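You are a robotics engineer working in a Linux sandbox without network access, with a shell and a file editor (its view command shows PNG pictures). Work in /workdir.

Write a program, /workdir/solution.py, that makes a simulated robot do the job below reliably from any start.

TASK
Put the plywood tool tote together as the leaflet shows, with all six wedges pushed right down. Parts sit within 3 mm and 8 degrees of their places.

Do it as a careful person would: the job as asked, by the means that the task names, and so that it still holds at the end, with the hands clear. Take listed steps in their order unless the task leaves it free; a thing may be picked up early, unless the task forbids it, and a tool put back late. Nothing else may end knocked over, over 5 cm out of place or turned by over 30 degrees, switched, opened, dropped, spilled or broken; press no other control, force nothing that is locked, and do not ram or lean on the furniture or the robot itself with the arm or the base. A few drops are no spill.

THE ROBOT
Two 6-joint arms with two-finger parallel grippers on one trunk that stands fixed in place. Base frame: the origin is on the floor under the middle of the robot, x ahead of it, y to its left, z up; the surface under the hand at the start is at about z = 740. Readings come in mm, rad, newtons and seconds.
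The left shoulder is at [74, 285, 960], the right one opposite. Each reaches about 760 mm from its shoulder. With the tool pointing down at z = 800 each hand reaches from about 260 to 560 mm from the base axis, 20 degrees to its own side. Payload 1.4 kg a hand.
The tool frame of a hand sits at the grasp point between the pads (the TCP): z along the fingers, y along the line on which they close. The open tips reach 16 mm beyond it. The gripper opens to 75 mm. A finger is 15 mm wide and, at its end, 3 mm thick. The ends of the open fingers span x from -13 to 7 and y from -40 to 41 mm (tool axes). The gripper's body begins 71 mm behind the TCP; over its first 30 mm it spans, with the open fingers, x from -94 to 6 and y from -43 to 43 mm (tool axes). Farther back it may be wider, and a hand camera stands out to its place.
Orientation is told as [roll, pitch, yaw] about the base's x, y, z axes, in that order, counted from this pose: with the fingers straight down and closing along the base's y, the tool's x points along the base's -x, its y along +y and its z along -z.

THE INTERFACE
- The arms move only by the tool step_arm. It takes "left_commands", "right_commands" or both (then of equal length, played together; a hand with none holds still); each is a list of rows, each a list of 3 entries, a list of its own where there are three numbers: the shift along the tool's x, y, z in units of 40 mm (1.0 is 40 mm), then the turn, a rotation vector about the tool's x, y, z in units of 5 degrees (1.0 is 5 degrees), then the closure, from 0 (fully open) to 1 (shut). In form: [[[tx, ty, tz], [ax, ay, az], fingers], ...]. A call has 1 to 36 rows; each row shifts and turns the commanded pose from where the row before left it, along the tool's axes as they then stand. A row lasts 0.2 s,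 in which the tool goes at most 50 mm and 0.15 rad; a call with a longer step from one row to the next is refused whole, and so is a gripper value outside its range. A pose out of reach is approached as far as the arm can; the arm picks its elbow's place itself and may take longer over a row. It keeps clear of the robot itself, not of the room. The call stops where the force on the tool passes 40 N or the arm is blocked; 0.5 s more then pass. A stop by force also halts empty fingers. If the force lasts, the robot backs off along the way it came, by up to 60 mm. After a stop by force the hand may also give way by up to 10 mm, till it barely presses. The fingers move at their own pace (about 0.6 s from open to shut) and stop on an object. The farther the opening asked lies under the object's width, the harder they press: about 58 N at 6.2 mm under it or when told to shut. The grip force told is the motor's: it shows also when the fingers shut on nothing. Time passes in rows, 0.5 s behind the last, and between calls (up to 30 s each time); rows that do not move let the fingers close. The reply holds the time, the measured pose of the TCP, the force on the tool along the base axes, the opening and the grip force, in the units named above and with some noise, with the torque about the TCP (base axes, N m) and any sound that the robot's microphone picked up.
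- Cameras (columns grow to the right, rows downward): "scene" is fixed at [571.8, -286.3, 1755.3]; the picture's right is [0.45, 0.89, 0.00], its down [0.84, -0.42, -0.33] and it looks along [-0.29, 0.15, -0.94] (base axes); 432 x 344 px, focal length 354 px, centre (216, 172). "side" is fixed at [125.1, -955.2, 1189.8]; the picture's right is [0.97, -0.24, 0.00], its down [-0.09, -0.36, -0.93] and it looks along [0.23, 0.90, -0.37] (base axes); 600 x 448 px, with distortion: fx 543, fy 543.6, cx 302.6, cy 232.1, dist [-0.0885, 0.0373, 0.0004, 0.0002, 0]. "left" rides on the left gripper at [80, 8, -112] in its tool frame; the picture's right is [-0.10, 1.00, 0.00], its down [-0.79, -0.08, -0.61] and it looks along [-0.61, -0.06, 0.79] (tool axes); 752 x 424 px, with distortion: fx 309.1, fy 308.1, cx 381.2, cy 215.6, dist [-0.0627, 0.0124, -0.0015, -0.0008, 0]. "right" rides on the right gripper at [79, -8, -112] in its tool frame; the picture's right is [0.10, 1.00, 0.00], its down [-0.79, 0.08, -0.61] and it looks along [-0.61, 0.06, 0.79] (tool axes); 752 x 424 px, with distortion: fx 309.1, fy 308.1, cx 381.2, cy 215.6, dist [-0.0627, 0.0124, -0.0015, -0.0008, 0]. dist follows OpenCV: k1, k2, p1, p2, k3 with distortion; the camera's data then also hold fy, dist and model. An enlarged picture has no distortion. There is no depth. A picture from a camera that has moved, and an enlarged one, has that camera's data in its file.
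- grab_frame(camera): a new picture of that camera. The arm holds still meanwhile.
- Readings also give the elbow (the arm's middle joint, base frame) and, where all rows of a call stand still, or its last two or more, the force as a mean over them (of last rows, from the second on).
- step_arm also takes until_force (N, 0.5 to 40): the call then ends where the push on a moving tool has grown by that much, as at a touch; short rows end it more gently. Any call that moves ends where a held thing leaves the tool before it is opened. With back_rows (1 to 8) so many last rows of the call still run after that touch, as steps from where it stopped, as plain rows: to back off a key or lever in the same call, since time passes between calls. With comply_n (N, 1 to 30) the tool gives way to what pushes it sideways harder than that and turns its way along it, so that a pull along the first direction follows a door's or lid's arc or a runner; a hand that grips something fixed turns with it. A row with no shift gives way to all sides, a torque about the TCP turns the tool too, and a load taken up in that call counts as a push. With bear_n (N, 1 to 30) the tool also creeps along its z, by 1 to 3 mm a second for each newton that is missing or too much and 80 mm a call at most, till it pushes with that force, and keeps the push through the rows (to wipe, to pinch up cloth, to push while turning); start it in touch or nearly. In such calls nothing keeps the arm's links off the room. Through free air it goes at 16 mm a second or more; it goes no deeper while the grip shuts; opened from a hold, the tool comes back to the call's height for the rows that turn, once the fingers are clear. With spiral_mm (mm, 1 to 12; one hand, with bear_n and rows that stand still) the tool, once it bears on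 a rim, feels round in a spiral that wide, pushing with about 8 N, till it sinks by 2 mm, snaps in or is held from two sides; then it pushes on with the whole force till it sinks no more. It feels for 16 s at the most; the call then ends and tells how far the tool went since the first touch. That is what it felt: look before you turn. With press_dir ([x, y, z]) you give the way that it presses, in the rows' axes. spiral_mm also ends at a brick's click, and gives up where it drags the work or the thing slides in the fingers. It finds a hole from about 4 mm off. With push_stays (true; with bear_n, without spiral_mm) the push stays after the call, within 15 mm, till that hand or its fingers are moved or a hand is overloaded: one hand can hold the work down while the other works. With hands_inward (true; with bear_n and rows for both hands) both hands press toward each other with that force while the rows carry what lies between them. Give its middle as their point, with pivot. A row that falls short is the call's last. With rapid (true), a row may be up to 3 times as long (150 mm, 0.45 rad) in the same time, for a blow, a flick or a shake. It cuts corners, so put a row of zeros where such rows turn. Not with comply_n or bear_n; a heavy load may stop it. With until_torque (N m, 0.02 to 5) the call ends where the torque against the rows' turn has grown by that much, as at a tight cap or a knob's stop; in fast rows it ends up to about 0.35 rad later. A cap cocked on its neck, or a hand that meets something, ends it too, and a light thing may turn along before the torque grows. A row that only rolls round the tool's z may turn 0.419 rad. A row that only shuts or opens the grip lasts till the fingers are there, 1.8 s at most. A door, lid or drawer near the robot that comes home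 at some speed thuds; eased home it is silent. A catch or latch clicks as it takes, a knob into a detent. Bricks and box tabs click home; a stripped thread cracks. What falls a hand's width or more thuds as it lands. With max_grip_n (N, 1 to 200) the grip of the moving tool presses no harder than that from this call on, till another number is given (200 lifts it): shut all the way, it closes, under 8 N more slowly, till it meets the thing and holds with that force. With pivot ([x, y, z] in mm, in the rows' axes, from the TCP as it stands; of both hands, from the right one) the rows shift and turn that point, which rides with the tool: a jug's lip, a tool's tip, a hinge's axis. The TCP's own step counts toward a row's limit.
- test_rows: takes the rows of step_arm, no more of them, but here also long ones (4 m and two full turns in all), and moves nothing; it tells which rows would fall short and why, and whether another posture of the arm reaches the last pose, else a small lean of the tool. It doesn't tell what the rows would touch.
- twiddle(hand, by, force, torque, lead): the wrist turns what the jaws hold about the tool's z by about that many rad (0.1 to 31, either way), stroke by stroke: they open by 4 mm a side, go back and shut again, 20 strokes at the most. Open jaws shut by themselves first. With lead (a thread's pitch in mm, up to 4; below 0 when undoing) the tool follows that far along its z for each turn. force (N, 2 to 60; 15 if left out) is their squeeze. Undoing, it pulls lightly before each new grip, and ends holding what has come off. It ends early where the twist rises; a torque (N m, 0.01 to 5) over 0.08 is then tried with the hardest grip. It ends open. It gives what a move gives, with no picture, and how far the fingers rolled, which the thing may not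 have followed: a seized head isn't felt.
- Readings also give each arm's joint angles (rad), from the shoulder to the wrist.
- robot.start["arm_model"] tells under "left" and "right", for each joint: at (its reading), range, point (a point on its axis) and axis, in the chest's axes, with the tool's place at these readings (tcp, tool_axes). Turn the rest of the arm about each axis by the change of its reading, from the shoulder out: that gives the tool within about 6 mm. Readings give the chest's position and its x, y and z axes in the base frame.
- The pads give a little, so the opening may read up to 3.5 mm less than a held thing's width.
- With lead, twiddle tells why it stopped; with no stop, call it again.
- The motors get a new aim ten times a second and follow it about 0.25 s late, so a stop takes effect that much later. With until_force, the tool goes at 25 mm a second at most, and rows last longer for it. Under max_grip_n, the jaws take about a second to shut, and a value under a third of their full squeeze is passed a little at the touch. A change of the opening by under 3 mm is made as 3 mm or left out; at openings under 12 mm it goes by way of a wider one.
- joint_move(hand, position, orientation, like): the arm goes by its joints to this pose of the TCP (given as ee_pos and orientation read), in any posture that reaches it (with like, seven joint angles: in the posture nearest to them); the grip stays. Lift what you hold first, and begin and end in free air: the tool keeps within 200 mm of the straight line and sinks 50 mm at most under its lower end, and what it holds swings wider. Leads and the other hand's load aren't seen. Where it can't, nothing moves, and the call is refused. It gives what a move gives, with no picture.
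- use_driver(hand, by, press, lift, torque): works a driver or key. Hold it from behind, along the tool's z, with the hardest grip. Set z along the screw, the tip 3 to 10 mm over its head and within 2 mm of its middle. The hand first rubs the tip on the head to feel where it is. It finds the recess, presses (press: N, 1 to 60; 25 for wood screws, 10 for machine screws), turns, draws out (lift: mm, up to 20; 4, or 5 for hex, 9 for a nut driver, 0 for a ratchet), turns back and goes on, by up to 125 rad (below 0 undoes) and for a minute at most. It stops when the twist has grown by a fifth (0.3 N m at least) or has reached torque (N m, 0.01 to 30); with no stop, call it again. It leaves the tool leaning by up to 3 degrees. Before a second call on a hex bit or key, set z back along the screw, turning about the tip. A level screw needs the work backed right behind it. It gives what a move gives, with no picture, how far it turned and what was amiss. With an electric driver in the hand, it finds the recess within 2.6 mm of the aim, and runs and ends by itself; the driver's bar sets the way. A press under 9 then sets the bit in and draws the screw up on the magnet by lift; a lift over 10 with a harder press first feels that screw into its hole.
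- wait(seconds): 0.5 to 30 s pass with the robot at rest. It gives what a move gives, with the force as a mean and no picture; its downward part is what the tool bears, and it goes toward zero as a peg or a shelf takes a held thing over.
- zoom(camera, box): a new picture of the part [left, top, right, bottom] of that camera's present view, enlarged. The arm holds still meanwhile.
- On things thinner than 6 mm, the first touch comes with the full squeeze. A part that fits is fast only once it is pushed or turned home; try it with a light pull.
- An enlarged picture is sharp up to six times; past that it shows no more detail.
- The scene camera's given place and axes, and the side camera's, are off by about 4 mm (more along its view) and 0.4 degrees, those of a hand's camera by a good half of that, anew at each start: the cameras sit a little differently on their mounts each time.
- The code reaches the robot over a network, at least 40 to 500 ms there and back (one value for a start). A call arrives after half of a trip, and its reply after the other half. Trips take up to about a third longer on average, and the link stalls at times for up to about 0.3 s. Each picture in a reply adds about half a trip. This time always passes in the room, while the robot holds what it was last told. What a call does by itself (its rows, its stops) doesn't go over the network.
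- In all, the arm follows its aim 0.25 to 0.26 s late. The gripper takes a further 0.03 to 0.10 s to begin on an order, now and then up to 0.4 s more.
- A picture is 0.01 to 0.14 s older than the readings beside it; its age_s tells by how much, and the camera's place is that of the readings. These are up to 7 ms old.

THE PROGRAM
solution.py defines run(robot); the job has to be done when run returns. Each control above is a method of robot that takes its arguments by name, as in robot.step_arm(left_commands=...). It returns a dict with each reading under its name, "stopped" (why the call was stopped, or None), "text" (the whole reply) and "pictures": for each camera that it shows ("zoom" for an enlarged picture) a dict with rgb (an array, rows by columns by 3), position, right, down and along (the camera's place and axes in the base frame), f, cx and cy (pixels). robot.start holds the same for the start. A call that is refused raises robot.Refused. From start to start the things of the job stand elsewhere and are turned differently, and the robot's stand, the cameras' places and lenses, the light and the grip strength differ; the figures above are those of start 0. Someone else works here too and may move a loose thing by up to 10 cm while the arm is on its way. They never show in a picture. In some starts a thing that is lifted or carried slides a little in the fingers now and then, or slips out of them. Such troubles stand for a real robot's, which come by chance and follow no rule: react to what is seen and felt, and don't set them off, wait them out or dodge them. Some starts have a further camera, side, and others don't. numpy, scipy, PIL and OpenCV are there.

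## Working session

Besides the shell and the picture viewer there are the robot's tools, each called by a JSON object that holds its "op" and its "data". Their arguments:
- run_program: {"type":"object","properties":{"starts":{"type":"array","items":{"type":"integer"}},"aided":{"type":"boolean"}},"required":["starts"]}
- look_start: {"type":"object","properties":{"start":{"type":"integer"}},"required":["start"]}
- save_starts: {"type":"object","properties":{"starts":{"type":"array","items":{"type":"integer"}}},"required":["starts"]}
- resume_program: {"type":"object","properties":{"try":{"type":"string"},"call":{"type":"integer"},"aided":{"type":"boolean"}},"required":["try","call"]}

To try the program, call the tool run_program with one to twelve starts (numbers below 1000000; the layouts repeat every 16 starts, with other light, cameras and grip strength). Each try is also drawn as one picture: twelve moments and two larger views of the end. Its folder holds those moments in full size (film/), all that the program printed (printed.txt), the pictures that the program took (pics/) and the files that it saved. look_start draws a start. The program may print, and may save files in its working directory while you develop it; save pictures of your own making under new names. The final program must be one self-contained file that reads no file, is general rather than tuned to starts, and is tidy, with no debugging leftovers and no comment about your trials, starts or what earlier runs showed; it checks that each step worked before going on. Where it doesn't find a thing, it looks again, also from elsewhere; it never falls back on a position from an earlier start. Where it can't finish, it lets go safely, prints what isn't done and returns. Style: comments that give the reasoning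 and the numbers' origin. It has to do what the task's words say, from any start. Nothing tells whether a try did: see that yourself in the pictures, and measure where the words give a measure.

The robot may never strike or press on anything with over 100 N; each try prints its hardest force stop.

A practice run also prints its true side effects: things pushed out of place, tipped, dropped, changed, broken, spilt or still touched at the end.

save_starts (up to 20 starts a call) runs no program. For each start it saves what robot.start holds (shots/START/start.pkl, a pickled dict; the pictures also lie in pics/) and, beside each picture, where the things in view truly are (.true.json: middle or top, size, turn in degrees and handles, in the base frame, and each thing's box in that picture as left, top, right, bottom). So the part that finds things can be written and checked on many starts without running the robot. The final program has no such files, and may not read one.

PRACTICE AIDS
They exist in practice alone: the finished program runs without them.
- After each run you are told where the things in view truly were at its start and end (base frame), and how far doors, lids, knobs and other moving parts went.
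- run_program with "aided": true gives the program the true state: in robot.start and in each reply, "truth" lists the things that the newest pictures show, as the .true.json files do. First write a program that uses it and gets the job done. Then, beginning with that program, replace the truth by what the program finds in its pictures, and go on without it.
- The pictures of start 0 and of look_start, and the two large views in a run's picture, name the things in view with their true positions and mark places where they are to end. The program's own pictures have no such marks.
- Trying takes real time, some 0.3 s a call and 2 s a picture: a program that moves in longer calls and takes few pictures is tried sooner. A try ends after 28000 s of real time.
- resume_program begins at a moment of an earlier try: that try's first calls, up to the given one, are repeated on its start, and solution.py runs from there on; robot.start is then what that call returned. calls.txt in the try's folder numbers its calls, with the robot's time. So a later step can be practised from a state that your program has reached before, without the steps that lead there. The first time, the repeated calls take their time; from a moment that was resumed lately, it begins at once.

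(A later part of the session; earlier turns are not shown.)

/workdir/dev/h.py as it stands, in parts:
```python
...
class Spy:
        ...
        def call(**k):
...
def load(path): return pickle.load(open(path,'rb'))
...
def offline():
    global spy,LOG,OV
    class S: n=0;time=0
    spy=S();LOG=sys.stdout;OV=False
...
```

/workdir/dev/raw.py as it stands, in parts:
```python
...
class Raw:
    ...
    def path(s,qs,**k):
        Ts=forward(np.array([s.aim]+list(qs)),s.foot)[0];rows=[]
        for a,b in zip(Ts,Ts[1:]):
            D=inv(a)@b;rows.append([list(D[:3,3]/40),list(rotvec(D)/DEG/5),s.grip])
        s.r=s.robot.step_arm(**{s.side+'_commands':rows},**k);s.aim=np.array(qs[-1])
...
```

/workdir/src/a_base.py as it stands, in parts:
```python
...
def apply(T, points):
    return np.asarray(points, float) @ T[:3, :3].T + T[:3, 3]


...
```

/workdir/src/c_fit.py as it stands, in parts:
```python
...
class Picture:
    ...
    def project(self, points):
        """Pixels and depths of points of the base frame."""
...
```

```bash
cd /workdir; cat src/i_plan.py
```

```text
# ---------------------------------------------------------------------------
# Choosing a hand and a grasp
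# ---------------------------------------------------------------------------

# T is the hand in the part's frame, depth the way from where the fingertips first pass the part.
GRASP = np.dtype([("T", float, (4, 4)), ("width", float), ("depth", float), ("cost", float)])


def pinches(shape, tips, axis, width, leans, cost, down=-Z):
    """Grasps that close along axis with the fingertips at one of the tips, turned about that axis
    by leans (degrees) from the direction down. Those are left out where the part is in the hand's way."""
    grasps = []
    for tip, lean, y in itertools.product(np.array(tips, float), leans, (axis, -axis)):
        z = rot(axis * lean * DEG) @ down
        backs = np.arange(160.0)
        depth = backs[shape.distance(tip - np.outer(backs, z)) < 5].max()
        grasps.append((pose(tip - FINGERTIP * z, np.c_[cross(y, z), y, z]), width, depth, cost(tip, lean)))
    grasps = np.array(grasps, GRASP)
    centres, radii = hand_balls(width + 2.0, len(grasps))
    room = shape.distance(carried(grasps["T"], centres).reshape(-1, 3)).reshape(len(grasps), -1) - 1.2 * radii
    return grasps[room.min(1) > 0.5]


def backed(hands, way):
    """Hand poses drawn back along the fingers."""
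    hands = hands.copy()
    hands[..., :3, 3] -= np.asarray(way)[..., None] * hands[..., :3, 2]
    return hands


def upright(tip, lean):
    return tip[2] / 60 + abs(tip[0]) / 60 + abs(lean) / 100


# The fingertips touch first, so they are put near the line of the push that seats the part.
GRASPS = {
    END: pinches(END, [(0, 0, z) for z in (70, 85, 100)], Y, 9, range(-50, 51, 10), upright),
    SIDE: pinches(SIDE, [(x, 0, z) for x in (-60, 0, 60) for z in (22, 32)], Y, 9, range(-60, 61, 10), upright),
    DIVIDER: pinches(DIVIDER, [(0, 0, 22), (0, 0, 32)], Y, 9, range(-60, 61, 10), upright),
    # Far out the hand can only point outward; it then holds the bar by two opposite edges.
    BAR: np.concatenate([pinches(BAR, [(x, 0, 0) + roll @ (-6 * Z * bool(a) - 2 * Z) for x in (-124, 124)], roll @ Y,
                                 20 * roll[1, 1] + 16 * abs(roll[1, 2]), range(-60, 61, 10),
                                 lambda tip, lean: abs(lean) / 100 + bool(a) * (0.7 + abs(abs(a) - 35) / 20), roll @ -Z)
                         for a in (0, -18, 18, -26, 26, -35, 35, -45, 45) for roll in [rot(X * a * DEG)]]),
    WEDGE: np.concatenate([pinches(WEDGE, [(x, 0, z) for x in (-3, 0, 3) for z in (10, 16)], Y, 16, range(-100, 101, 5),
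                                   lambda tip, lean: tip[2] / 30 + abs(tip[0]) / 10),
                           pinches(WEDGE, [(0, y, z) for y in (-3, 0, 3) for z in (10, 16)], X, 12, range(-130, 131, 5),
                                   lambda tip, lean: tip[2] / 30 + abs(tip[1]) / 10)] +
                          # One that lies close to something may have to be taken by either end of its head.
                          [pinches(WEDGE, [(0, 0, 3), (0, 0, 23)], axis, width, [s * a for s in (1, -1) for a in range(70, 131, 10)],
                                   lambda tip, lean: 1.2) for axis, width in ((Y, 16), (X, 12))])}
GAPE = 16.0     # how much wider than the part the fingers come and go
HOVER = 35.0    # how far from the part they wait for the first look

# For each kind of seat: the part's points that have to meet their openings, the mm left to go
# at each such meeting, and the newtons that push it home, try after try.
JOINTS = {"end": ([(-TENON_Y, 0, 30), (TENON_Y, 0, 30)], [38], (5, 7, 8)),
          "wedge": ([(0, 0, -SHANK)], [SHANK], (12, 18, 26)),
          "side": ([(-END_X, 0, 0), (END_X, 0, 0)], [54, 27], (4, 8, 14)),
          "divider": ([(-SIDE_Y, 0, 0), (SIDE_Y, 0, 0)], [54, 27], (4, 8, 14)),
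          "bar": ([(138, 0, 0)], [247, 38], (0, 0, 0)),
          "block": ([(0, 0, -SHANK)], [SHANK], (2, 5)),
          "holder": ([(-30, 0, 0), (30, 0, 0)], [16], (2, 5)),
          "rest": ([(-70, 0, 0), (70, 0, 0)], [0], (1.5,)),
          "table": ([(0, 0, 0)], [0], (1.5,))}
# A part may go in askew, which gains the arm 4 mm of reach a degree, and be let go before it
# binds. The height that it turns about; then degrees of tilt and of yaw, and the mm left to go.
WEDGE_ASKEW = (-5, [(tilt, yaw, min(abs(tilt) + 1.3 * abs(yaw), 14) * (abs(tilt) > 3 or yaw != 0))
                    for tilt in (-3, 0, 3, 6, 9, 12) for yaw in (0, -4, 4, -8, 8)])
ASKEW = {"wedge": WEDGE_ASKEW, "block": WEDGE_ASKEW, "bar": (0, [(0, 0, 0), (2, 0, 0), (4, 0, 0)]),
         "side": (50, [(0, 0, 0), (2, 0, 0), (4, 0, 12), (6, 0, 16), (9, 0, 19), (12, 0, 21)])}
# What the ends sweep as they go on, with room for the hands, in the floor's frame.
BUILDING_ROOM = Shape([box(-200, 200, -100, 100, 0, 150)])


class Seat:
    """Where a part belongs on a body, and the straight way (in that body's axes) by which it gets there."""

    def __init__(self, kind, shape, on, local, way=-Z, left=0.0, cost=0.0):
        self.kind, self.shape, self.on, self.local, self.way = kind, shape, on, local, way
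        keys, self.gates, self.pushes = JOINTS[kind]
        self.keys = np.array(keys, float) * (np.sign(local[:3, 0] @ way) if kind == "bar" else 1)
        self.depth, self.left, self.cost = self.gates[0], left, cost
        self.part, self.tries = None, 0

    def is_done(self):
        return self.part is not None and self.part.home is not None

    def aside(self):
        """Where a part waits beside its way in: an end clear of the table, a wedge clear of the end."""
        return 8.0 * Z * (self.kind == "end") + 6 * np.sign(self.local[0, 3]) * self.on.T[:3, 0] * (self.kind == "wedge")

    def facing(self, part):
        """The seat, straight, for the part the way round that it is."""
        return max(self.ways()[:2], key=lambda way: np.trace(way.at()[:3, :3].T @ part.T[:3, :3]))

    def direction(self):
        return self.on.T[:3, :3] @ self.way

    def at(self, short=0.0):
        return shifted(self.on.T @ self.local, -short * self.direction())

    def ways(self):
        """The seat with the part either way round, straight first and then ever more askew."""
        height, options = ASKEW.get(self.kind, (0, [(0, 0, 0)]))
        outward = np.sign(self.on.T[0, 1]) * X      # turning about this swings the part's foot away from the robot
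        ways = []
        for tilt, yaw, left in options:
            turn = (outward * tilt + Z * yaw) * DEG
            T = twisted(self.local, np.r_[0, 0, 0, turn], apply(self.local, height * Z))
            cost = abs(tilt) / 5 + abs(yaw) / 4 + 0.5 * bool(left)
            ways += [Seat(self.kind, self.shape, self.on, T @ half, rot(turn) @ self.way, left, cost) for half in (np.eye(4), HALF_TURN)]
        return sorted(ways, key=lambda way: way.cost)


class Planner(Survey):
    def strain(self, arm, hands, opening, bodies, allow):
        """How ill each hand pose suits the arm: near 0 with room all round, infinite where it doesn't fit.
        The margins that are asked for shrink as allow goes from 0 to 1."""
        cost = np.full(len(hands), np.inf)
        q = arm.reach(hands)
        left = spare(q) / DEG
        able = left > 5 - 4 * allow
        if able.any():
            centres, radii = arm.balls(q[able], np.broadcast_to(opening, len(hands))[able], load=False)
            # The fingertips are placed by sight; farther from them, errors of angle add up.
            need = 1.2 + 0.06 * norm(centres - carried(hands[able], FINGERTIP * Z[None]), axis=2)
            room = (clearance(centres, radii, bodies) - np.minimum(need, 14)).min(1)
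            cost[able] = np.where(room > -2.5 * allow, np.exp(-np.maximum(room, -3) / 4), np.inf) + 1.5 * np.exp(-(left[able] - 5) / 10)
        return cost

    def rate(self, arm, stages, bodies, allow=0.0):
        """The worst strain over the stages, each hand poses and openings."""
        worst = np.zeros(len(stages[0][0]))
        for hands, opening in stages:
            k = np.isfinite(worst)
            if k.any():
                worst[k] = np.maximum(worst[k], self.strain(arm, hands[k], np.broadcast_to(opening, len(k))[k], bodies, allow))
        return worst

    def rate_taking(self, arm, part, grasps, allow=0.0):
        hands, wide = part.T @ grasps["T"], grasps["width"] + GAPE
        stages = [(backed(hands, share * (grasps["depth"] + HOVER)), wide) for share in (0, 1, 0.33, 0.67)]
        stages += [(shifted(hands, up * Z), grasps["width"]) for up in (15, 30)]
        return self.rate(arm, stages, self.obstacles(arm, [part], other=False), allow)

    def rate_seating(self, arm, part, way, grasps, allow=0.0):
        hands = way.at(way.left) @ grasps["T"]
        stages = [(backed(hands, share * (grasps["depth"] + 15)), grasps["width"] + GAPE) for share in (0, 1, 0.5)]
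        stages += [(way.at(short) @ grasps["T"], grasps["width"]) for short in np.linspace(way.left, way.depth + 15, 4)[1:]]
        costs = self.rate(arm, stages, self.obstacles(arm, [part], other=False), allow)
        if way.kind == "bar":       # it is pushed from its rear end
            costs[grasps["T"][:, 0, 3] * way.keys[0, 0] > 0] = np.inf
        return 1.5 * costs + way.cost

    def plan(self, parts, seats, allow=0.0):
        """For each part and seat that one grip can join: cost, arm, grasp, and the way into the seat."""
        plans, grasps = {}, GRASPS[seats[0].shape] if seats else None
        takings = [np.array([self.rate_taking(arm, part, grasps, allow) for part in parts]) + grasps["cost"]
                   for arm in self.arms] if parts and seats else []
        for seat in seats:
            for way in seat.ways():
                for arm, taking in zip(self.arms, takings):
                    # Grasps that can't better any plan so far are not rated.
                    best = np.array([plans.get((part, seat), (np.inf,))[0] for part in parts])
                    able = (taking + way.cost + 0.5 < np.minimum(best, best.min() + 3)[:, None]).any(0)
                    if able.any():
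                        costs = taking[:, able] + self.rate_seating(arm, parts[0], way, grasps[able], allow)
                        for part, row, least in zip(parts, costs, best):
                            if row.min() < least:
                                plans[part, seat] = (row.min(), arm, grasps[able][row.argmin()], way)
        return plans

    def hole_seats(self):
        return [Seat("block", WEDGE, self.block, inv(self.block.T) @ T) for T in self.free_holes()]

    def seats(self):
        """The leaflet's steps 2 to 7; within a step the order is free, and the bar may go in from either end."""
        floor, across = self.floor, rot(Z * np.pi / 2)
        return [[Seat("end", END, floor, pose((s * END_X, 0, 0), across), -s * X) for s in (1, -1)],
                [Seat("wedge", WEDGE, floor, pose((s * HOLE_X, t * TENON_Y, DECK_Z))) for s in (1, -1) for t in (1, -1)],
                [Seat("side", SIDE, floor, pose((0, s * SIDE_Y, DECK_Z))) for s in (-1, 1)],
                [Seat("divider", DIVIDER, floor, pose((s * DIVIDER_X, 0, DECK_Z), across)) for s in (1, -1)],
                [Seat("bar", BAR, floor, pose((0, 0, WINDOW_Z)), s * X) for s in (1, -1)],
                [Seat("wedge", WEDGE, self.bar, pose((s * HOLE_X, 0, 8))) for s in (1, -1)]]

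    def spare_parts(self, shape):
        return [part for part in self.of(shape) if not any(seat.part is part for step in self.steps for seat in step)]

    def open_seats(self):
        """What is left of the first step that isn't done."""
        for step in self.steps:
            todo = [seat for seat in step if not seat.is_done()]
            if len(todo) > (step[0].kind == "bar"):
                return todo
        return []

    def rest_seats(self):
        """The bar lies safely on its rest, whose posts are 140 mm apart, up to 45 mm off the middle."""
        return [Seat("rest", BAR, self.rest, pose((x, 0, 27))) for x in (0, -25, 25, -45, 45)]

    def table_seats(self, lies):
        """Places on the table for a wedge, well away from all else and from the tote to come."""
        places = self.random.uniform((230, -480, -np.pi), (560, 480, np.pi), (600, 3))
        poses = np.array([pose((x, y, TABLE + height), rot(Z * yaw) @ R)
                          for (x, y, yaw), (R, height) in zip(places, itertools.cycle(lies))])
        bodies = self.things + [self.trunk, Body("", BUILDING_ROOM, self.floor.T)]
        room = clearance(carried(poses, WEDGE.outline), np.zeros(len(WEDGE.outline)), bodies, table=False).min(1)
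        return [Seat("table", WEDGE, Body("table"), T) for T in poses[room > 25][:90]]

    def plan_among(self, things, *arguments):
        """The plans that there would be if these things stood on the bench."""
        now, self.things = self.things, things
        try:
            return self.plan(*arguments)
        finally:
            self.things = now

    def by_way_of(self, parts, stops, seats, allow, things):
        """The first of two moves that bring a part to one of the seats, with a change of grip at one of the stops."""
        moves, tried = [], set()
        for (part, stop), plan in sorted(self.plan(parts, stops, allow).items(), key=lambda item: item[1][0]):
            if stop not in tried and len(moves) < 4 and len(tried) < 30:
                tried.add(stop)
                others = [thing for thing in things if thing is not part]
                onward = self.plan_among(others, [Body(part.name, part.shape, stop.at())], seats, allow)
                moves += [(plan[0] + min(o[0] for o in onward.values()), (part, stop) + plan)] if onward else []
        return min(moves, key=lambda move: move[0])[1] if moves else None

    def tidying_move(self, allow):
        """Loose wedges go into their block first: there they are out of the ends' way, can't be knocked over,
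        and stand as the seats want them. The bar is moved while it can be reached, if the tote will hide it."""
        wedges, holes = [w for w in self.spare_parts(WEDGE) if w.parent is not self.block], self.hole_seats()
        plans = self.plan(wedges, holes, allow)
        if plans:
            key = min(plans, key=lambda k: plans[k][0])
            return key + plans[key]
        # One that lies badly is laid down at a better angle, from where it goes into a hole or at least onto its tip.
        move = wedges and (self.by_way_of(wedges, self.table_seats(WEDGE_LIES), holes, allow, self.things) or
                           self.by_way_of(wedges, self.table_seats(WEDGE_LIES[1:]), self.table_seats(WEDGE_LIES[:1])[:30], allow, self.things))
        if move or any(seat.part for seat in self.steps[0]):
            return move
        later = [Body("", seat.shape, seat.local, seat.on) for step in self.steps[:4] for seat in step]
        later += [thing for thing in self.things if thing.shape not in (END, SIDE, DIVIDER)]
        if not self.plan_among(later, [self.bar], self.steps[4], allow):
            return self.by_way_of([self.bar], self.rest_seats(), self.steps[4], allow, later)
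        return None

    def building_move(self, allow):
        todo = self.open_seats()
        parts = self.spare_parts(todo[0].shape)
        plans = self.plan(parts, todo, allow)
        if not plans:
            stops = self.hole_seats() if todo[0].shape is WEDGE else self.rest_seats() if todo[0].shape is BAR else []
            return self.by_way_of(parts, stops, todo, allow, self.things)
        if todo[0].kind == "bar":
            key = min(plans, key=lambda k: plans[k][0])
        else:
            # Of the best way to share the parts out, the hardest move comes first, while there is most room.
            shares = min(itertools.permutations(parts, len(todo)),
                         key=lambda share: sum(plans.get(key, (20,))[0] for key in zip(share, todo)))
            key = max((key for key in zip(shares, todo) if key in plans), key=lambda k: plans[k][0])
        return key + plans[key]

    def next_move(self):
        """Part, seat, cost, arm, grasp and way. Narrower margins are taken only where the full ones give nothing."""
        for kind_of_move, allow in itertools.product((self.tidying_move, self.building_move), (0.0, 0.6)):
            move = kind_of_move(allow)
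            if move:
                return move
        raise Trouble(f"no hand can bring a {self.open_seats()[0].kind} to its place")
```

{"op": "run_program", "data": {"starts": [5,7,3,2]}}

```text
start 5: the program ran to its end; ended at 470 s after 305 calls; force stops 0; side effects: tote wedge4 is still touched; picture: runs/022_start5/film.png
truly, at the start (base frame, mm): tote floor middle [390.0, 138.0, 758.0], turned -82.0 degrees; handle bar middle [548.0, 45.0, 767.0], turned -95.0 degrees; tote end middle [436.0, 467.0, 824.0], turned 6.0 degrees; tote side middle [442.0, 412.0, 776.0], turned 6.0 degrees; tote divider middle [448.0, 358.0, 776.0], turned 6.0 degrees; tote end middle [404.0, -302.0, 824.0], turned 17.0 degrees; tote side middle [388.0, -249.0, 776.0], turned 17.0 degrees; tote divider middle [371.0, -197.0, 776.0], turned 17.0 degrees; wedge middle [274.0, 218.0, 770.0], turned -94.0 degrees; wedge middle [271.0, 172.0, 770.0], turned -94.0 degrees; wedge middle [268.0, 126.0, 770.0], turned -94.0 degrees; wedge middle [265.0, 80.0, 770.0], turned -94.0 degrees; wedge middle [262.0, 34.0, 770.0], turned -94.0 degrees; wedge middle [259.0, -12.0, 770.0], turned -94.0 degrees; wedge block middle [267.0, 103.0, 754.0], turned -94.0 degrees; right panel holder middle [388.0, -249.0, 752.0], turned -73.0 degrees
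truly, at the end (base frame, mm): tote floor middle [389.0, 139.0, 758.0], turned -83.0 degrees; handle bar middle [548.0, 45.0, 767.0], turned -95.0 degrees; tote end middle [376.0, 242.0, 815.0], turned 7.0 degrees; tote side middle [442.0, 412.0, 776.0], turned 6.0 degrees; tote divider middle [448.0, 358.0, 776.0], turned 6.0 degrees; tote end middle [402.0, 34.0, 815.0], turned 7.0 degrees; tote side middle [388.0, -249.0, 776.0], turned 17.0 degrees; tote divider middle [371.0, -197.0, 776.0], turned 17.0 degrees; wedge middle [273.0, 212.0, 770.0], turned -94.0 degrees; wedge middle [270.0, 166.0, 770.0], turned -94.0 degrees; wedge middle [267.0, 121.0, 770.0], turned -94.0 degrees; wedge middle [262.0, 75.0, 770.0], turned -94.0 degrees; wedge middle [436.0, 23.0, 800.0], turned -75.0 degrees; wedge middle [257.0, -17.0, 770.0], turned -94.0 degrees; handle rest middle [548.0, 45.0, 749.0], turned -95.0 degrees; wedge block middle [265.0, 98.0, 754.0], turned -94.0 degrees
TROUBLE 153 the wedge doesn't go in
TROUBLE 204 the wedge doesn't go in
TROUBLE 305 the wedge doesn't go in
open: ['wedge', 'wedge', 'wedge', 'wedge']

start 7: the program ran to its end; ended at 428 s after 277 calls; force stops 0; side effects: none; picture: runs/022_start7/film.png
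truly, at the start (base frame, mm): tote floor middle [515.0, 58.0, 758.0], turned 93.0 degrees; handle bar middle [665.0, 26.0, 767.0], turned -86.0 degrees; tote end middle [492.0, 438.0, 824.0], turned 13.0 degrees; tote side middle [504.0, 384.0, 776.0], turned 13.0 degrees; tote divider middle [516.0, 330.0, 776.0], turned 13.0 degrees; tote end middle [528.0, -356.0, 824.0], turned 21.0 degrees; tote side middle [508.0, -305.0, 776.0], turned 21.0 degrees; tote divider middle [488.0, -253.0, 776.0], turned 21.0 degrees; wedge middle [371.0, 150.0, 770.0], turned -83.0 degrees; wedge middle [377.0, 105.0, 770.0], turned -83.0 degrees; wedge middle [382.0, 59.0, 770.0], turned -83.0 degrees; wedge middle [388.0, 13.0, 770.0], turned -83.0 degrees; wedge middle [393.0, -32.0, 770.0], turned -83.0 degrees; wedge middle [399.0, -78.0, 770.0], turned -83.0 degrees; wedge block middle [385.0, 36.0, 754.0], turned -83.0 degrees; left panel holder middle [504.0, 384.0, 752.0], turned -77.0 degrees
truly, at the end (base frame, mm): tote floor middle [513.0, 57.0, 758.0], turned 93.0 degrees; handle bar middle [665.0, 26.0, 767.0], turned -86.0 degrees; tote end middle [509.0, 162.0, 815.0], turned 2.0 degrees; tote side middle [504.0, 384.0, 776.0], turned 13.0 degrees; tote divider middle [516.0, 330.0, 776.0], turned 13.0 degrees; tote end middle [518.0, -49.0, 815.0], turned 2.0 degrees; tote side middle [508.0, -305.0, 776.0], turned 21.0 degrees; tote divider middle [488.0, -253.0, 776.0], turned 21.0 degrees; wedge middle [369.0, 150.0, 770.0], turned -84.0 degrees; wedge middle [537.0, 174.0, 778.0], turned 92.0 degrees; wedge middle [379.0, 59.0, 770.0], turned -84.0 degrees; wedge middle [384.0, 13.0, 770.0], turned -84.0 degrees; wedge middle [548.0, -58.0, 778.0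], turned -88.0 degrees; wedge middle [489.0, -61.0, 778.0], turned -87.0 degrees; left panel holder middle [504.0, 384.0, 752.0], turned -77.0 degrees; handle rest middle [665.0, 26.0, 749.0], turned -86.0 degrees
TROUBLE 225 the wedge hasn't stayed where it was put
TROUBLE 262 a wedge is not to be found
TROUBLE 277 a wedge is not where it was
open: ['wedge', 'wedge']

start 3: the program ran to its end; ended at 75 s after 56 calls; force stops 0; side effects: none; picture: runs/022_start3/film.png
truly, at the start (base frame, mm): tote floor middle [363.0, 34.0, 758.0], turned 77.0 degrees; handle bar middle [505.0, 60.0, 767.0], turned -88.0 degrees; tote end middle [359.0, 442.0, 824.0], turned 4.0 degrees; tote side middle [362.0, 387.0, 776.0], turned 4.0 degrees; tote divider middle [366.0, 333.0, 776.0], turned 4.0 degrees; tote end middle [332.0, -348.0, 824.0], turned 6.0 degrees; tote side middle [326.0, -293.0, 776.0], turned 6.0 degrees; tote divider middle [320.0, -238.0, 776.0], turned 6.0 degrees; wedge middle [193.0, 167.0, 763.0], turned -171.0 degrees; wedge middle [191.0, 75.0, 763.0], turned -98.0 degrees; wedge middle [224.0, 119.0, 770.0], turned -89.0 degrees; wedge middle [225.0, 73.0, 770.0], turned -89.0 degrees; wedge middle [225.0, 27.0, 770.0], turned -89.0 degrees; wedge middle [225.0, -19.0, 770.0], turned -89.0 degrees; wedge block middle [224.0, 96.0, 754.0], turned -89.0 degrees; left panel holder middle [362.0, 387.0, 752.0], turned -86.0 degrees
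truly, at the end (base frame, mm): tote floor middle [363.0, 34.0, 758.0], turned 77.0 degrees; handle bar middle [505.0, 60.0, 767.0], turned -88.0 degrees; tote end middle [359.0, 442.0, 824.0], turned 4.0 degrees; tote side middle [362.0, 387.0, 776.0], turned 4.0 degrees; tote divider middle [366.0, 333.0, 776.0], turned 4.0 degrees; tote end middle [332.0, -348.0, 824.0], turned 6.0 degrees; tote side middle [326.0, -293.0, 776.0], turned 6.0 degrees; tote divider middle [320.0, -238.0, 776.0], turned 6.0 degrees; wedge middle [193.0, 167.0, 763.0], turned -171.0 degrees; wedge middle [191.0, 75.0, 763.0], turned -98.0 degrees; wedge middle [224.0, 119.0, 770.0], turned -89.0 degrees; wedge middle [225.0, 73.0, 770.0], turned -89.0 degrees; wedge middle [225.0, 27.0, 770.0], turned -89.0 degrees; wedge middle [225.0, -19.0, 770.0], turned -89.0 degrees; wedge block middle [224.0, 96.0, 754.0], turned -89.0 degrees; handle rest middle [505.0, 60.0, 749.0], turned -88.0 degrees
TROUBLE 26 a wedge is not where it was
TROUBLE 41 a wedge is not where it was
TROUBLE 56 a wedge is not where it was
open: ['end', 'end']

start 2: the program ran to its end; ended at 706 s after 393 calls; force stops 0; side effects: tote wedge5 is still touched; picture: runs/022_start2/film.png
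truly, at the start (base frame, mm): tote floor middle [516.0, 42.0, 758.0], turned -99.0 degrees; handle bar middle [644.0, 66.0, 767.0], turned -91.0 degrees; tote end middle [517.0, 422.0, 824.0], turned 1.0 degrees; tote side middle [518.0, 367.0, 776.0], turned 1.0 degrees; tote divider middle [520.0, 312.0, 776.0], turned 1.0 degrees; tote end middle [514.0, -370.0, 824.0], turned -1.0 degrees; tote side middle [515.0, -315.0, 776.0], turned -1.0 degrees; tote divider middle [515.0, -260.0, 776.0], turned -1.0 degrees; wedge middle [370.0, 145.0, 770.0], turned -90.0 degrees; wedge middle [336.0, 127.0, 763.0], turned 123.0 degrees; wedge middle [370.0, 53.0, 770.0], turned -90.0 degrees; wedge middle [370.0, 7.0, 770.0], turned -90.0 degrees; wedge middle [404.0, -19.0, 763.0], turned -177.0 degrees; wedge middle [403.0, -108.0, 763.0], turned -58.0 degrees; wedge block middle [370.0, 30.0, 754.0], turned -90.0 degrees; left panel holder middle [518.0, 367.0, 752.0], turned -89.0 degrees
truly, at the end (base frame, mm): tote floor middle [515.0, 43.0, 758.0], turned -99.0 degrees; handle bar middle [644.0, 66.0, 767.0], turned -91.0 degrees; tote end middle [531.0, 146.0, 815.0], turned -9.0 degrees; tote side middle [518.0, 367.0, 776.0], turned 1.0 degrees; tote divider middle [520.0, 312.0, 776.0], turned 1.0 degrees; tote end middle [498.0, -62.0, 815.0], turned -9.0 degrees; tote side middle [515.0, -315.0, 776.0], turned -1.0 degrees; tote divider middle [515.0, -260.0, 776.0], turned -1.0 degrees; wedge middle [366.0, 139.0, 770.0], turned -91.0 degrees; wedge middle [366.0, 94.0, 770.0], turned 89.0 degrees; wedge middle [364.0, 48.0, 770.0], turned -91.0 degrees; wedge middle [363.0, 2.0, 770.0], turned -91.0 degrees; wedge middle [360.0, -91.0, 770.0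], turned -91.0 degrees; wedge middle [530.0, -83.0, 800.0], turned -91.0 degrees; handle rest middle [644.0, 66.0, 749.0], turned -91.0 degrees; wedge block middle [364.0, 24.0, 754.0], turned -91.0 degrees
TROUBLE 255 the wedge doesn't go in
TROUBLE 336 the wedge doesn't go in
TROUBLE 393 the wedge doesn't go in
open: ['wedge', 'wedge', 'wedge', 'wedge']
```

```bash
cd /workdir; W=200 ./lg 022_start5 | head -120
```

```text
[ 19 23.2] CHECKPOINT 19 cpu 6
[ 19 23.2] ===== end [-104. 0. 0.] part [ 405. -313. 749.] right 1.8 left 0 ask 0.0 lean 40 w 9.0
[ 26 36.5] take miss 0.58 [-0.31 0.85 -1. -0.1 -0.05 -0.03]
[ 27 37.8] gap 8.6
[ 29 39.8] in hand [-0.3 -0. -0.9 -0.5 -0.1 -0.1] (78, 0.7435897435897436)
[ 29 39.8] CHECKPOINT 29 cpu 8
[ 31 42.9] in hand [-0.3 -0. -1. -0.6 0. 0.2] (75, 0.7466666666666667)
[ 32 44.7] way end left 0 ask 0.0
[ 34 49.0] doubt with other 0.20900694848591955
[ 38 52.3] in hand [-0.6 0. -0.7 -0.5 -0.1 -0.1] (233, 0.8626609442060086)
[ 38 52.3] at [52.4 52. ] [[-0.0, -3.1, -12.8], [-0.0, -3.1, -13.6]] [ 0.7 -0.3 -0.4] bias [-0. -0.1 -0.1 0.1 0.1 -0.1]
[ 43 59.9] in hand [-0.5 0. -0.5 -0.5 -0. -0.1] (205, 0.848780487804878)
[ 43 59.9] at [45.6 45.3] [[-0.0, -0.8, -1.9], [-0.0, -0.8, -2.1]] [ 0.2 0.3 -0.2] bias [-0.1 -0.4 -0.3 -0.8 -0.2 -0.1]
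[ 48 66.5] in hand [-0.8 -0.1 -0.2 -0.3 -0.1 -0.1] (182, 0.8901098901098901)
[ 48 66.5] at [5.6 7.1] [[0.0, -0.4, 0.1], [0.0, -0.4, 0.1]] [ 0.1 -3.2 1.4] bias [-0.1 -0.4 -0.3 -0.8 -0.2 -0.1]
[ 51 69.7] in hand [-0.8 -0.1 -0.2 -0.4 -0. -0. ] (174, 0.8563218390804598)
[ 51 69.7] at [0.2 0.2] [[-0.0, -0.4, -0.0], [-0.0, -0.4, -0.1]] [ 0.1 -0.4 -0. ] bias [-0.1 -0.4 -0.3 -0.8 -0.2 -0.1]
[ 56 74.8] left at [0.3 0.2] [[-0.0, 0.0, 0.0], [-0.0, 0.0, 0.2]] [-0.1 -0.1 -0.1] (251, 0.8565737051792829)
[ 58 78.2] CHECKPOINT 58 cpu 13
[ 58 78.2] ===== end [104. 0. 0.] part [441. 455. 749.] left 1.8 left 0 ask 0.0 lean 20 w 9.0
[ 66 91.2] take miss 0.9 [-0.3 1.34 1.49 -0.03 0.22 -0.11]
[ 67 92.5] gap 8.6
[ 69 94.5] in hand [-1. -0.2 2.1 -0.2 -0.1 -0.2] (64, 0.96875)
[ 69 94.5] CHECKPOINT 69 cpu 14
[ 71 97.1] in hand [-1.1 0. 2. -0.5 -0. -0.1] (65, 0.9538461538461539)
[ 73 109.0] way end left 0 ask 0.0
[ 75 117.2] doubt with other 0.21531519596372098
[ 79 121.0] in hand [-0.1 -0.1 1.4 0. 0.2 -0.3] (226, 0.9247787610619469)
[ 79 121.0] at [56. 56.1] [[-0.0, 1.3, -10.8], [-0.0, 1.3, -11.0]] [-0.2 -1. 0.1] bias [-0.1 0.1 -0.1 -0. -0. -0. ]
[ 82 124.2] in hand [ 0.1 -0.1 1.2 0. 0.2 -0.3] (198, 0.9242424242424242)
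[ 82 124.2] at [44.8 44.9] [[0.0, -1.2, -3.3], [0.0, -1.2, -2.9]] [ 0.4 -0.1 0.1] bias [-0.1 0.1 -0.1 -0. -0. -0. ]
[ 87 131.2] in hand [ 0. -0. 0.9 0.1 0.4 -0. ] (171, 0.8362573099415205)
[ 87 131.2] at [8.1 8. ] [[-0.0, -0.4, 0.1], [-0.0, -0.4, 0.1]] [ 0. 2.8 -0.1] bias [-0.1 0.1 -0.1 -0. -0. -0. ]
[ 90 134.3] in hand [ 0.1 0. 0.9 0.5 0.7 -0. ] (170, 0.8588235294117647)
[ 90 134.3] at [ 0. -0.] [[-0.0, -0.4, 0.2], [0.0, -0.4, 0.2]] [-0. -0.2 -0.1] bias [-0.1 0.1 -0.1 -0. -0. -0. ]
[ 95 139.7] left at [0.4 0.3] [[-0.0, -0.6, 0.1], [0.0, -0.6, 0.1]] [-0. 0. -0.1] (233, 0.8669527896995708)
[ 97 143.6] CHECKPOINT 97 cpu 24
[ 97 143.6] ===== wedge [-116. -30. 36.] part [268. 70. 768.] right 4.6 left 8.2 ask 2.1 lean 50 w 16.0
[ 105 167.7] take miss 1.0 [-2.12 0.94 1.28 0.4 0.4 0.22]
[ 106 169.0] gap 15.0
[ 108 171.0] in hand [-1.8 -0.1 1.1 0. 1. -0.1] (32, 1.0)
[ 108 171.0] CHECKPOINT 108 cpu 38
[ 111 175.0] in hand [-1.8 -0.2 0.8 0.1 1.1 -0.3] (72, 0.9305555555555556)
[ 112 177.0] way wedge left 8.2 ask 2.1
[ 114 177.0] in hand [-1.7 -0.2 0.7 0.1 1.1 -0.4] (72, 0.9166666666666666)
[ 114 177.0] at [44.5] [[10.1, 5.4, 0.3]] [-1.5 -0.2 -0.4] bias [-0.1 0.1 -0.1 -0.1 0.1 -0.1]
[ 118 184.8] in hand [-1.7 -0.2 0.7 0.1 1.6 -0.4] (36, 0.9444444444444444)
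[ 118 184.8] at [24.9] [[-0.1, -1.5, -0.1]] [ 0.5 -0.4 0.2] bias [-0. 0.2 -0.5 0.1 0.1 -0. ]
[ 120 187.4] in hand [-1.7 -0.2 0.6 0.1 2. -0.4] (36, 0.9444444444444444)
[ 120 187.4] at [25.7] [[-0.4, 0.2, 0.0]] [ 0.1 -0.5 -0.2] bias [-0. 0.2 -0.5 0.1 0.1 -0. ]
[ 122 190.2] in hand [-1.8 -0.2 0.5 0.1 2.4 -0.4] (36, 0.9444444444444444)
[ 122 190.2] at [21.2] [[-0.6, 3.5, 0.2]] [-0.6 -1.2 -0. ] bias [-0. 0.2 -0.5 0.1 0.1 -0. ]
[ 126 197.2] in hand [-1.8 -0.2 0.4 0.2 2.7 -0.4] (33, 0.9393939393939394)
[ 126 197.2] at [30.1] [[-1.7, -0.4, -0.0]] [-0.1 -0.7 -0.1] bias [ 0. -0.3 -0.3 -0. 0.1 0. ]
[ 128 199.8] in hand [-1.9 -0.2 0.4 0.2 2.8 -0.4] (36, 0.9722222222222222)
[ 128 199.8] at [29.8] [[-0.1, 0.7, 0.0]] [-0.3 -0.3 -0.2] bias [ 0. -0.3 -0.3 -0. 0.1 0. ]
[ 130 202.8] in hand [-1.9 -0.2 0.3 0.2 3.1 -0.4] (33, 0.9393939393939394)
[ 130 202.8] at [21.] [[-1.8, 4.2, 0.2]] [-1. -0.7 -0.2] bias [ 0. -0.3 -0.3 -0. 0.1 0. ]
[ 132 205.3] in hand [-1.9 -0.2 0.3 0.2 3.2 -0.4] (36, 0.9444444444444444)
[ 132 205.3] at [27.1] [[-0.6, -1.7, -0.1]] [-0. -0.2 -0.1] bias [ 0. -0.3 -0.3 -0. 0.1 0. ]
[ 134 208.1] in hand [-1.9 -0.2 0.3 0.2 3.3 -0.5] (35, 0.9428571428571428)
[ 134 208.1] at [20.4] [[-1.4, -0.5, -0.0]] [-0.3 -0.6 -0.3] bias [ 0. -0.3 -0.3 -0. 0.1 0. ]
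[ 138 215.3] in hand [-2. -0.2 0.3 0.2 3.4 -0.4] (32, 0.9375)
[ 138 215.3] at [26.7] [[-1.0, -0.4, -0.0]] [-0.1 -0.3 0.3] bias [-0.1 0.1 -0.4 0.2 0.1 -0.1]
[ 141 220.1] in hand [-2. -0.2 0.3 0.2 3.5 -0.4] (36, 0.9444444444444444)
[ 141 220.1] at [28.5] [[0.1, 1.3, 0.1]] [-0.1 -0.2 0.2] bias [-0.2 0.2 -0.5 0.2 0.2 -0.2]
[ 143 223.1] in hand [-2. -0.2 0.3 0.2 3.6 -0.4] (33, 0.9696969696969697)
[ 143 223.1] at [21.] [[-1.2, 5.4, 0.3]] [-0.6 -0.9 -0.3] bias [-0.2 0.2 -0.5 0.2 0.2 -0.2]
[ 145 225.6] in hand [-2. -0.2 0.3 0.2 3.6 -0.4] (36, 0.9444444444444444)
[ 145 225.6] at [23.6] [[1.2, 0.9, 0.0]] [-0. -0.4 0. ] bias [-0.2 0.2 -0.5 0.2 0.2 -0.2]
[ 147 228.2] in hand [-2. -0.2 0.2 0.2 3.7 -0.4] (36, 0.9444444444444444)
[ 147 228.2] at [21.1] [[1.1, 3.5, 0.2]] [-0.4 -0.9 -0.2] bias [-0.2 0.2 -0.5 0.2 0.2 -0.2]
[ 151 235.2] in hand [-2. -0.2 0.2 0.2 3.7 -0.4] (32, 0.9375)
[ 151 235.2] at [28.4] [[-1.4, 0.0, 0.0]] [ 0. -0.2 0.4] bias [-0.1 -0. -0.1 -0.2 0.2 -0. ]
[ 153 238.2] in hand [-2. -0.2 0.3 0.2 3.7 -0.4] (36, 0.9166666666666666)
[ 153 238.2] at [20.4] [[-0.6, 0.8, 0.0]] [ 0.3 -0.5 -0.7] bias [-0.1 -0. -0.1 -0.2 0.2 -0. ]
[ 153 238.2] TROUBLE the wedge doesn't go in
[ 153 238.2] CHECKPOINT 153 cpu 43
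[ 163 251.7] CHECKPOINT 163 cpu 43
[ 166 259.8] in hand [-1.9 -0.2 0.1 0.2 3.5 -0.4] (72, 0.875)
[ 167 261.8] way wedge left 5.2 ask 1.5
[ 169 261.8] in hand [-1.9 -0.2 0.1 0.2 3.8 -0.4] (72, 0.875)
[ 169 261.8] at [44.6] [[8.7, 1.8, 0.0]] [-0.9 -0.3 -0.2] bias [-0. -0. -0. -0. 0. -0.]
[ 173 269.4] in hand [-1.9 -0.2 0.1 0.2 3.8 -0.4] (35, 0.9428571428571428)
[ 173 269.4] at [25.4] [[-0.2, -1.3, 0.0]] [0.2 0. 0.2] bias [-0. 0.4 -0.6 -0. 0.1 0.1]
[ 175 271.9] in hand [-1.9 -0.2 0.1 0.2 3.8 -0.4] (35, 0.9428571428571428)
[ 175 271.9] at [26.] [[-0.0, -0.7, 0.0]] [0. 0.1 0.1] bias [-0. 0.4 -0.6 -0. 0.1 0.1]
[ 177 274.9] in hand [-2. -0.2 0.1 0.2 3.7 -0.4] (30, 0.9666666666666667)
[ 177 274.9] at [20.4] [[-2.1, 3.1, 0.0]] [-0.2 -1.1 -0.3] bias [-0. 0.4 -0.6 -0. 0.1 0.1]
[ 180 279.7] in hand [-1.9 -0.2 0.1 0.2 3.7 -0.4] (33, 0.9393939393939394)
[ 180 279.7] at [25.1] [[-0.6, -0.2, 0.0]] [ 0.2 -0.1 0.1] bias [ 0. 0. -0.7 0.1 0.1 0.2]
[ 182 282.5] in hand [-2. -0.2 0.1 0.2 3.6 -0.4] (30, 0.9666666666666667)
[ 182 282.5] at [20.6] [[-1.9, 4.8, 0.0]] [-0.8 -0.7 -0.2] bias [ 0. 0. -0.7 0.1 0.1 0.2]
[ 184 285.1] in hand [-1.9 -0.2 0.1 0.2 3.6 -0.4] (36, 0.9444444444444444)
[ 184 285.1] at [25.5] [[0.3, -0.9, 0.0]] [ 0.2 -0.2 -0.1] bias [ 0. 0. -0.7 0.1 0.1 0.2]
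[ 186 288.1] in hand [-2. -0.2 0.2 0.2 3.5 -0.4] (33, 0.9393939393939394)
[ 186 288.1] at [20.4] [[-1.3, 2.0, 0.0]] [-0.3 -0.8 -0.5] bias [ 0. 0. -0.7 0.1 0.1 0.2]
[ 188 290.6] in hand [-2. -0.2 0.2 0.2 3.6 -0.4] (36, 0.9444444444444444)
[ 188 290.6] at [25.5] [[0.1, 0.9, 0.0]] [ 0.1 -0.1 0. ] bias [ 0. 0. -0.7 0.1 0.1 0.2]
[ 190 293.6] in hand [-2. -0.2 0.2 0.2 3.6 -0.4] (29, 1.0)
[ 190 293.6] at [20.6] [[-2.7, 6.9, 0.0]] [-0.7 -0.7 -0.3] bias [ 0. 0. -0.7 0.1 0.1 0.2]
[ 192 296.1] in hand [-2. -0.2 0.2 0.2 3.6 -0.4] (31, 0.9354838709677419)
[ 192 296.1] at [23.1] [[-1.1, 0.5, 0.0]] [ 0.5 0.2 -0.1] bias [ 0. 0. -0.7 0.1 0.1 0.2]
[ 194 298.9] in hand [-2. -0.2 0.2 0.2 3.6 -0.4] (30, 0.9666666666666667)
[ 194 298.9] at [20.7] [[-3.8, 4.0, 0.0]] [-0.4 -1. -0.2] bias [ 0. 0. -0.7 0.1 0.1 0.2]
[ 198 305.8] in hand [-2. -0.2 0.1 0.2 3.7 -0.4] (31, 0.9354838709677419)
[ 198 305.8] at [30.2] [[-0.9, 2.5, 0.0]] [-0.4 -0.4 0.1] bias [-0.1 0.1 -0.2 -0. 0.1 0.2]
[ 202 312.8] in hand [-2. -0.2 0.2 0.2 3.7 -0.4] (36, 0.9444444444444444)
[ 202 312.8] at [26.3] [[1.2, -0.8, 0.0]] [ 0. -0.1 -0.4] bias [ 0. 0. -0.6 0.2 0. 0.1]
[ 204 315.8] in hand [-2. -0.2 0.2 0.2 3.7 -0.4] (35, 0.9714285714285714)
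[ 204 315.8] at [20.6] [[-0.0, 4.3, 0.0]] [-1. -0.4 -0.2] bias [ 0. 0. -0.6 0.2 0. 0.1]
[ 204 315.8] TROUBLE the wedge doesn't go in
[ 204 315.8] CHECKPOINT 204 cpu 47
[ 213 325.0] CHECKPOINT 213 cpu 48
[ 216 332.9] in hand [-1.8 -0.2 0.1 0.1 3.2 -0.3] (72, 0.8611111111111112)
[ 217 334.8] way block left 0.0 ask 0.0
[ 219 334.8] in hand [-1.5 -0.2 0. 0.3 2.8 -0.5] (72, 0.8611111111111112)
[ 219 334.8] at [41.3] [[1.5, 5.7, 0.0]] [-0.8 0.1 -0.5] bias [ 0. 0. -0. 0. 0. 0.]
[ 223 342.3] in hand [-1.6 -0. 0.2 0. 2.7 -0. ] (28, 0.8214285714285714)
[ 223 342.3] at [25.1] [[2.7, -0.3, 0.0]] [-0.6 0.5 0.2] bias [-0.1 -0.1 -0.6 0.3 0.2 0.2]
```

```bash
cd /workdir/runs/022_start5; grep " fit " log.txt | awk -F'[][ ]+' '$2>=108 && $2<=135' | cut -c1-220; ls o012*; python3 -c "
import cv2,numpy as np,glob
ims=[cv2.imread(glob.glob(f'o{n:04d}_*')[-1]) for n in (120,122)]
print([i.shape for i in ims]);cv2.imwrite('/workdir/tmp/a.jpg',np.vstack(ims))"
```

```text
[ 108  171.0]   fit 0108_4 r 0.3s holde:[3.2,-6.9,0.0][0.0,0.0,-1.2] | flo98/79 wed32/100
[ 111  175.0]   fit 0111_5 rr 0.3s floor:[0.3,-1.6,0.0][0.0,0.0,-0.3] block:[0.2,-1.6,0.0][0.0,0.0,-0.2] rest:[0.9,-1.1,0.0][0.0,0.0,-0.0] holde:[-1.3,3.9,0.0][0.0,0.0,0.9] end:[0.1,-1.6,0.0][-0.1,-0.0,-0.3] end:[-0.8,-1
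[ 114  177.0]   fit 0114_6 rr 0.3s holde:[-0.5,0.9,0.0][0.0,0.0,0.1] end:[-0.6,0.8,0.0][-0.1,-0.0,0.0] end:[-0.5,0.9,0.0][0.4,0.0,-0.0] | flo221/88 wed72/92
[ 118  184.8]   fit 0118_7 r 0.2s  | flo113/92 wed36/94
[ 120  187.4]   fit 0120_8 r 0.1s  | flo114/90 wed36/94
[ 122  190.2]   fit 0122_9 r 0.1s holde:[-0.1,1.0,0.0][0.0,0.0,0.0] | flo110/87 wed36/94
[ 126  197.2]   fit 0126_0 r 0.2s  | flo107/91 wed33/94
[ 128  199.8]   fit 0128_1 r 0.2s  | flo108/90 wed36/97
[ 130  202.8]   fit 0130_2 r 0.1s  | flo112/93 wed33/94
[ 132  205.3]   fit 0132_3 r 0.2s  | flo107/90 wed36/94
[ 134  208.1]   fit 0134_4 r 0.1s  | flo112/92 wed35/94
o0120_8.jpg
o0122_9.jpg
o0126_0.jpg
o0128_1.jpg
[(421, 752, 3), (421, 752, 3)]
```

View /workdir/tmp/a.jpg

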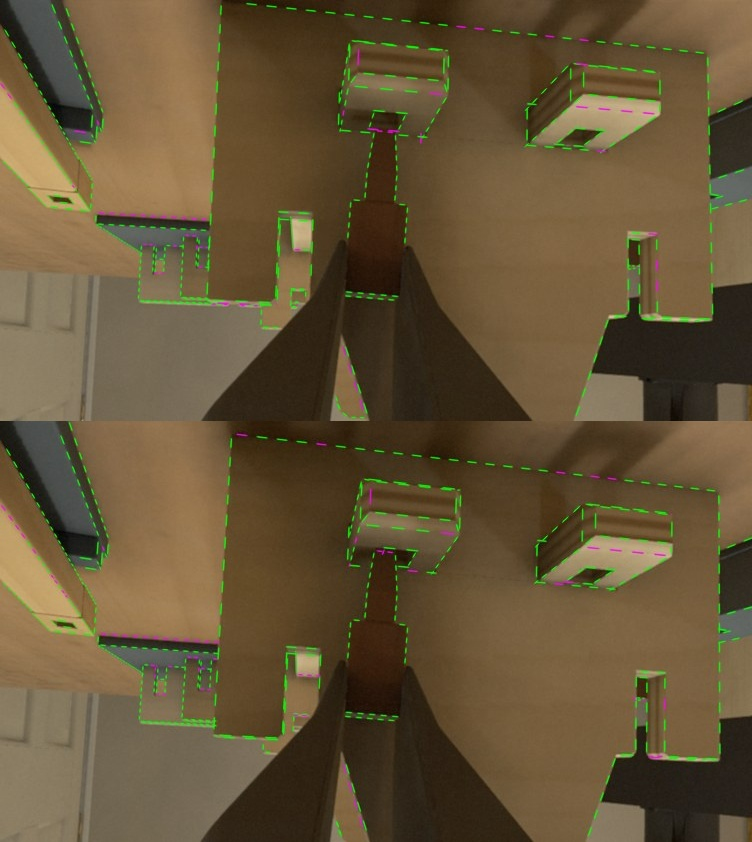

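```bash
cd /workdir/runs/022_start5; cat > /workdir/dev/crop.py <<'E'
"""crop.py run call... : raw zoom pictures round the held wedge's tip"""
import sys;sys.path.insert(0,'/workdir/dev')
import h
from h import *
offline()
d=glob.glob(f'/workdir/runs/{sys.argv[1]}*')[0];ims=[]
for n in sys.argv[2:]:
    b,p,a,k=load(f'{d}/p{int(n):04d}.pkl')
    part=[a.held for a in b.arms if a.held][0]
    c=p.project(apply(part.T,(0,0,-SHANK)))[0].astype(int)
    im=np.pad(p.rgb,((100,100),(100,100),(0,0)))[c[1]+100-60:c[1]+100+60,c[0]+100-60:c[0]+100+60].astype(float)
    im=np.clip(im/np.percentile(im,99),0,1)**.7*255
    ims.append(cv2.resize(im.astype(np.uint8),None,fx=2.5,fy=2.5,interpolation=cv2.INTER_CUBIC))
while len(ims)%4: ims.append(ims[0]*0)
cv2.imwrite('/workdir/tmp/a.jpg',np.vstack([np.hstack(ims[i:i+4]) for i in range(0,len(ims),4)])[...,::-1])
E
python3 /workdir/dev/crop.py 022_start5 120 122 132 134 151 153 184 186
```

```text
(no output)
```

View /workdir/tmp/a.jpg

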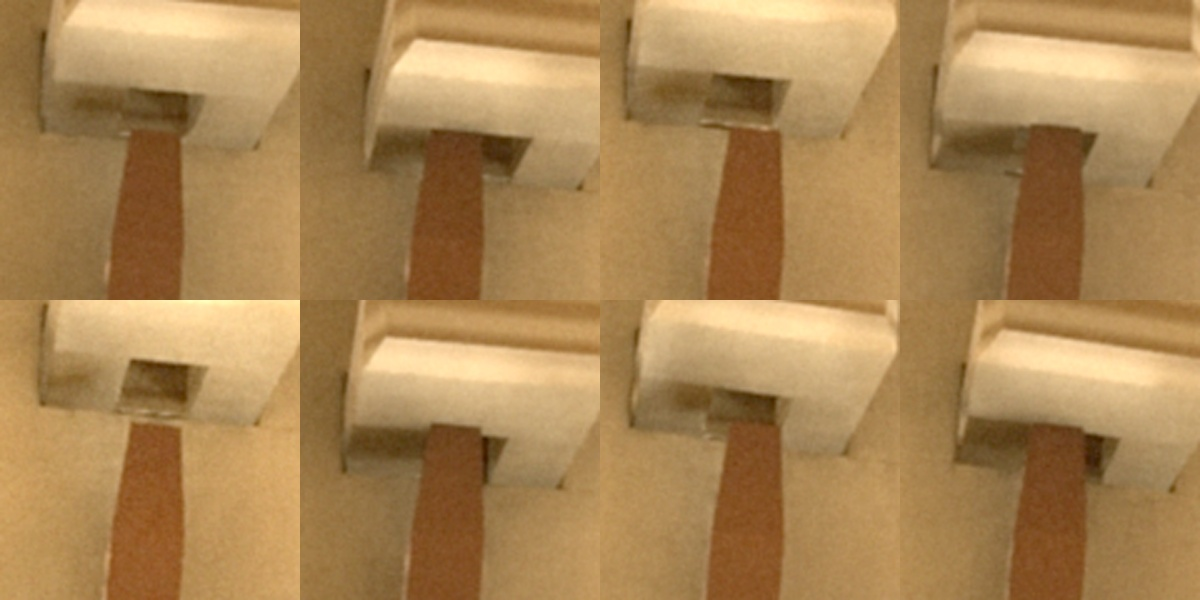

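```bash
cd /workdir/runs/022_start5; cat /workdir/dev/lib.py | sed -n 1,48p; python3 -c "
import cv2,numpy as np,glob
ims=[cv2.imread(glob.glob(f'o{n:04d}_*')[-1]) for n in (151,153)]
ims=[cv2.resize((np.clip(i[40:330,300:480]/200.,0,1)**.7*255).astype(np.uint8),None,fx=3,fy=3,interpolation=cv2.INTER_CUBIC) for i in ims]
cv2.imwrite('/workdir/tmp/a.jpg',np.hstack(ims))"
```

```text
import glob,os,sys,pickle,time
_ns=globals()
for _f in sorted(glob.glob('/workdir/src/*.py')):
    exec(compile(open(_f).read(),_f,'exec'),_ns)
np.set_printoptions(precision=2,suppress=True,linewidth=200)
from PIL import Image
def cam_T(p):
    U,_,V=np.linalg.svd(np.array([p['right'],p['down'],p['along']]).T)
    return pose(p['position'],U@V)
def read_T(r,side): return pose(r[side+'_ee_pos'],Rotation.from_euler('xyz',r[side+'_orientation']).as_matrix()@TOOL_DOWN)
def overlay(fit,k=0,s=1.0,gamma=.75):
    pic=fit.pictures[k]
    im=cv2.resize((255*(pic.rgb/255.)**gamma).astype(np.uint8),None,fx=s,fy=s,interpolation=cv2.INTER_CUBIC)
    pixels,normal,span,scale,J,owners,points=fit._points(pic)
    if len(pixels):
        fine=np.hypot(.5,.2*scale)
        pl,st=fit._peaks(pic,pixels,normal,span,3*fine+1)
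        ok=(st*np.exp(-.5*(pl/1.5/fine[:,None])**2)).max(1)>.25
        for p,d,o in zip(pixels,span,ok):
            a=((p-d*.25+.5)*s-.5)*16;b=((p+d*.25+.5)*s-.5)*16
            cv2.line(im,tuple(int(v) for v in a),tuple(int(v) for v in b),(0,255,0) if o else (255,0,255),1,cv2.LINE_AA,4)
    return im
def sheet(ims,out,cols=2):
    h=max(i.shape[0] for i in ims);w=max(i.shape[1] for i in ims);rows=(len(ims)+cols-1)//cols
    M=np.zeros((h*rows,w*cols,3),np.uint8)
    for k,i in enumerate(ims): M[k//cols*h:k//cols*h+i.shape[0],k%cols*w:k%cols*w+i.shape[1]]=i
    Image.fromarray(M).save(out)
def truth_T(t):
    c=np.array(t['centre']);y=t['yaw']*DEG;n=t['name']
    if n=='handle bar': return flat_pose(*c,y)
    if n=='wedge':
        if t['tilt']<10: return flat_pose(c[0],c[1],c[2]-2.5,y)
        return None
    if 'holder' in n: y+=np.pi/2
    return flat_pose(c[0],c[1],t['foot_top_z'][0],y)
SH={'tote floor':FLOOR,'handle bar':BAR,'tote end':END,'tote side':SIDE,'tote divider':DIVIDER,'wedge':WEDGE,'wedge block':BLOCK}
def truth_bodies(s):
    sys.path.insert(0,'/workdir');import json
    T={}
    for f in sorted(glob.glob(f'/workdir/shots/{s%16}/pics/*.true.json')):
        for t in json.load(open(f))['things']: T[(t['name'],tuple(t['centre']))]=t
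    out=[]
    for t in T.values():
        if t['name'] in SH and truth_T(t) is not None:
            b=Body(t['name'],SH[t['name']],truth_T(t));out.append(b)
            if t['name']=='tote side': out.append(Body('holder',HOLDER,shifted(b.T,-9*Z)))
            if t['name']=='handle bar': out.append(Body('rest',REST,shifted(b.T,-27*Z)))
    return out
```

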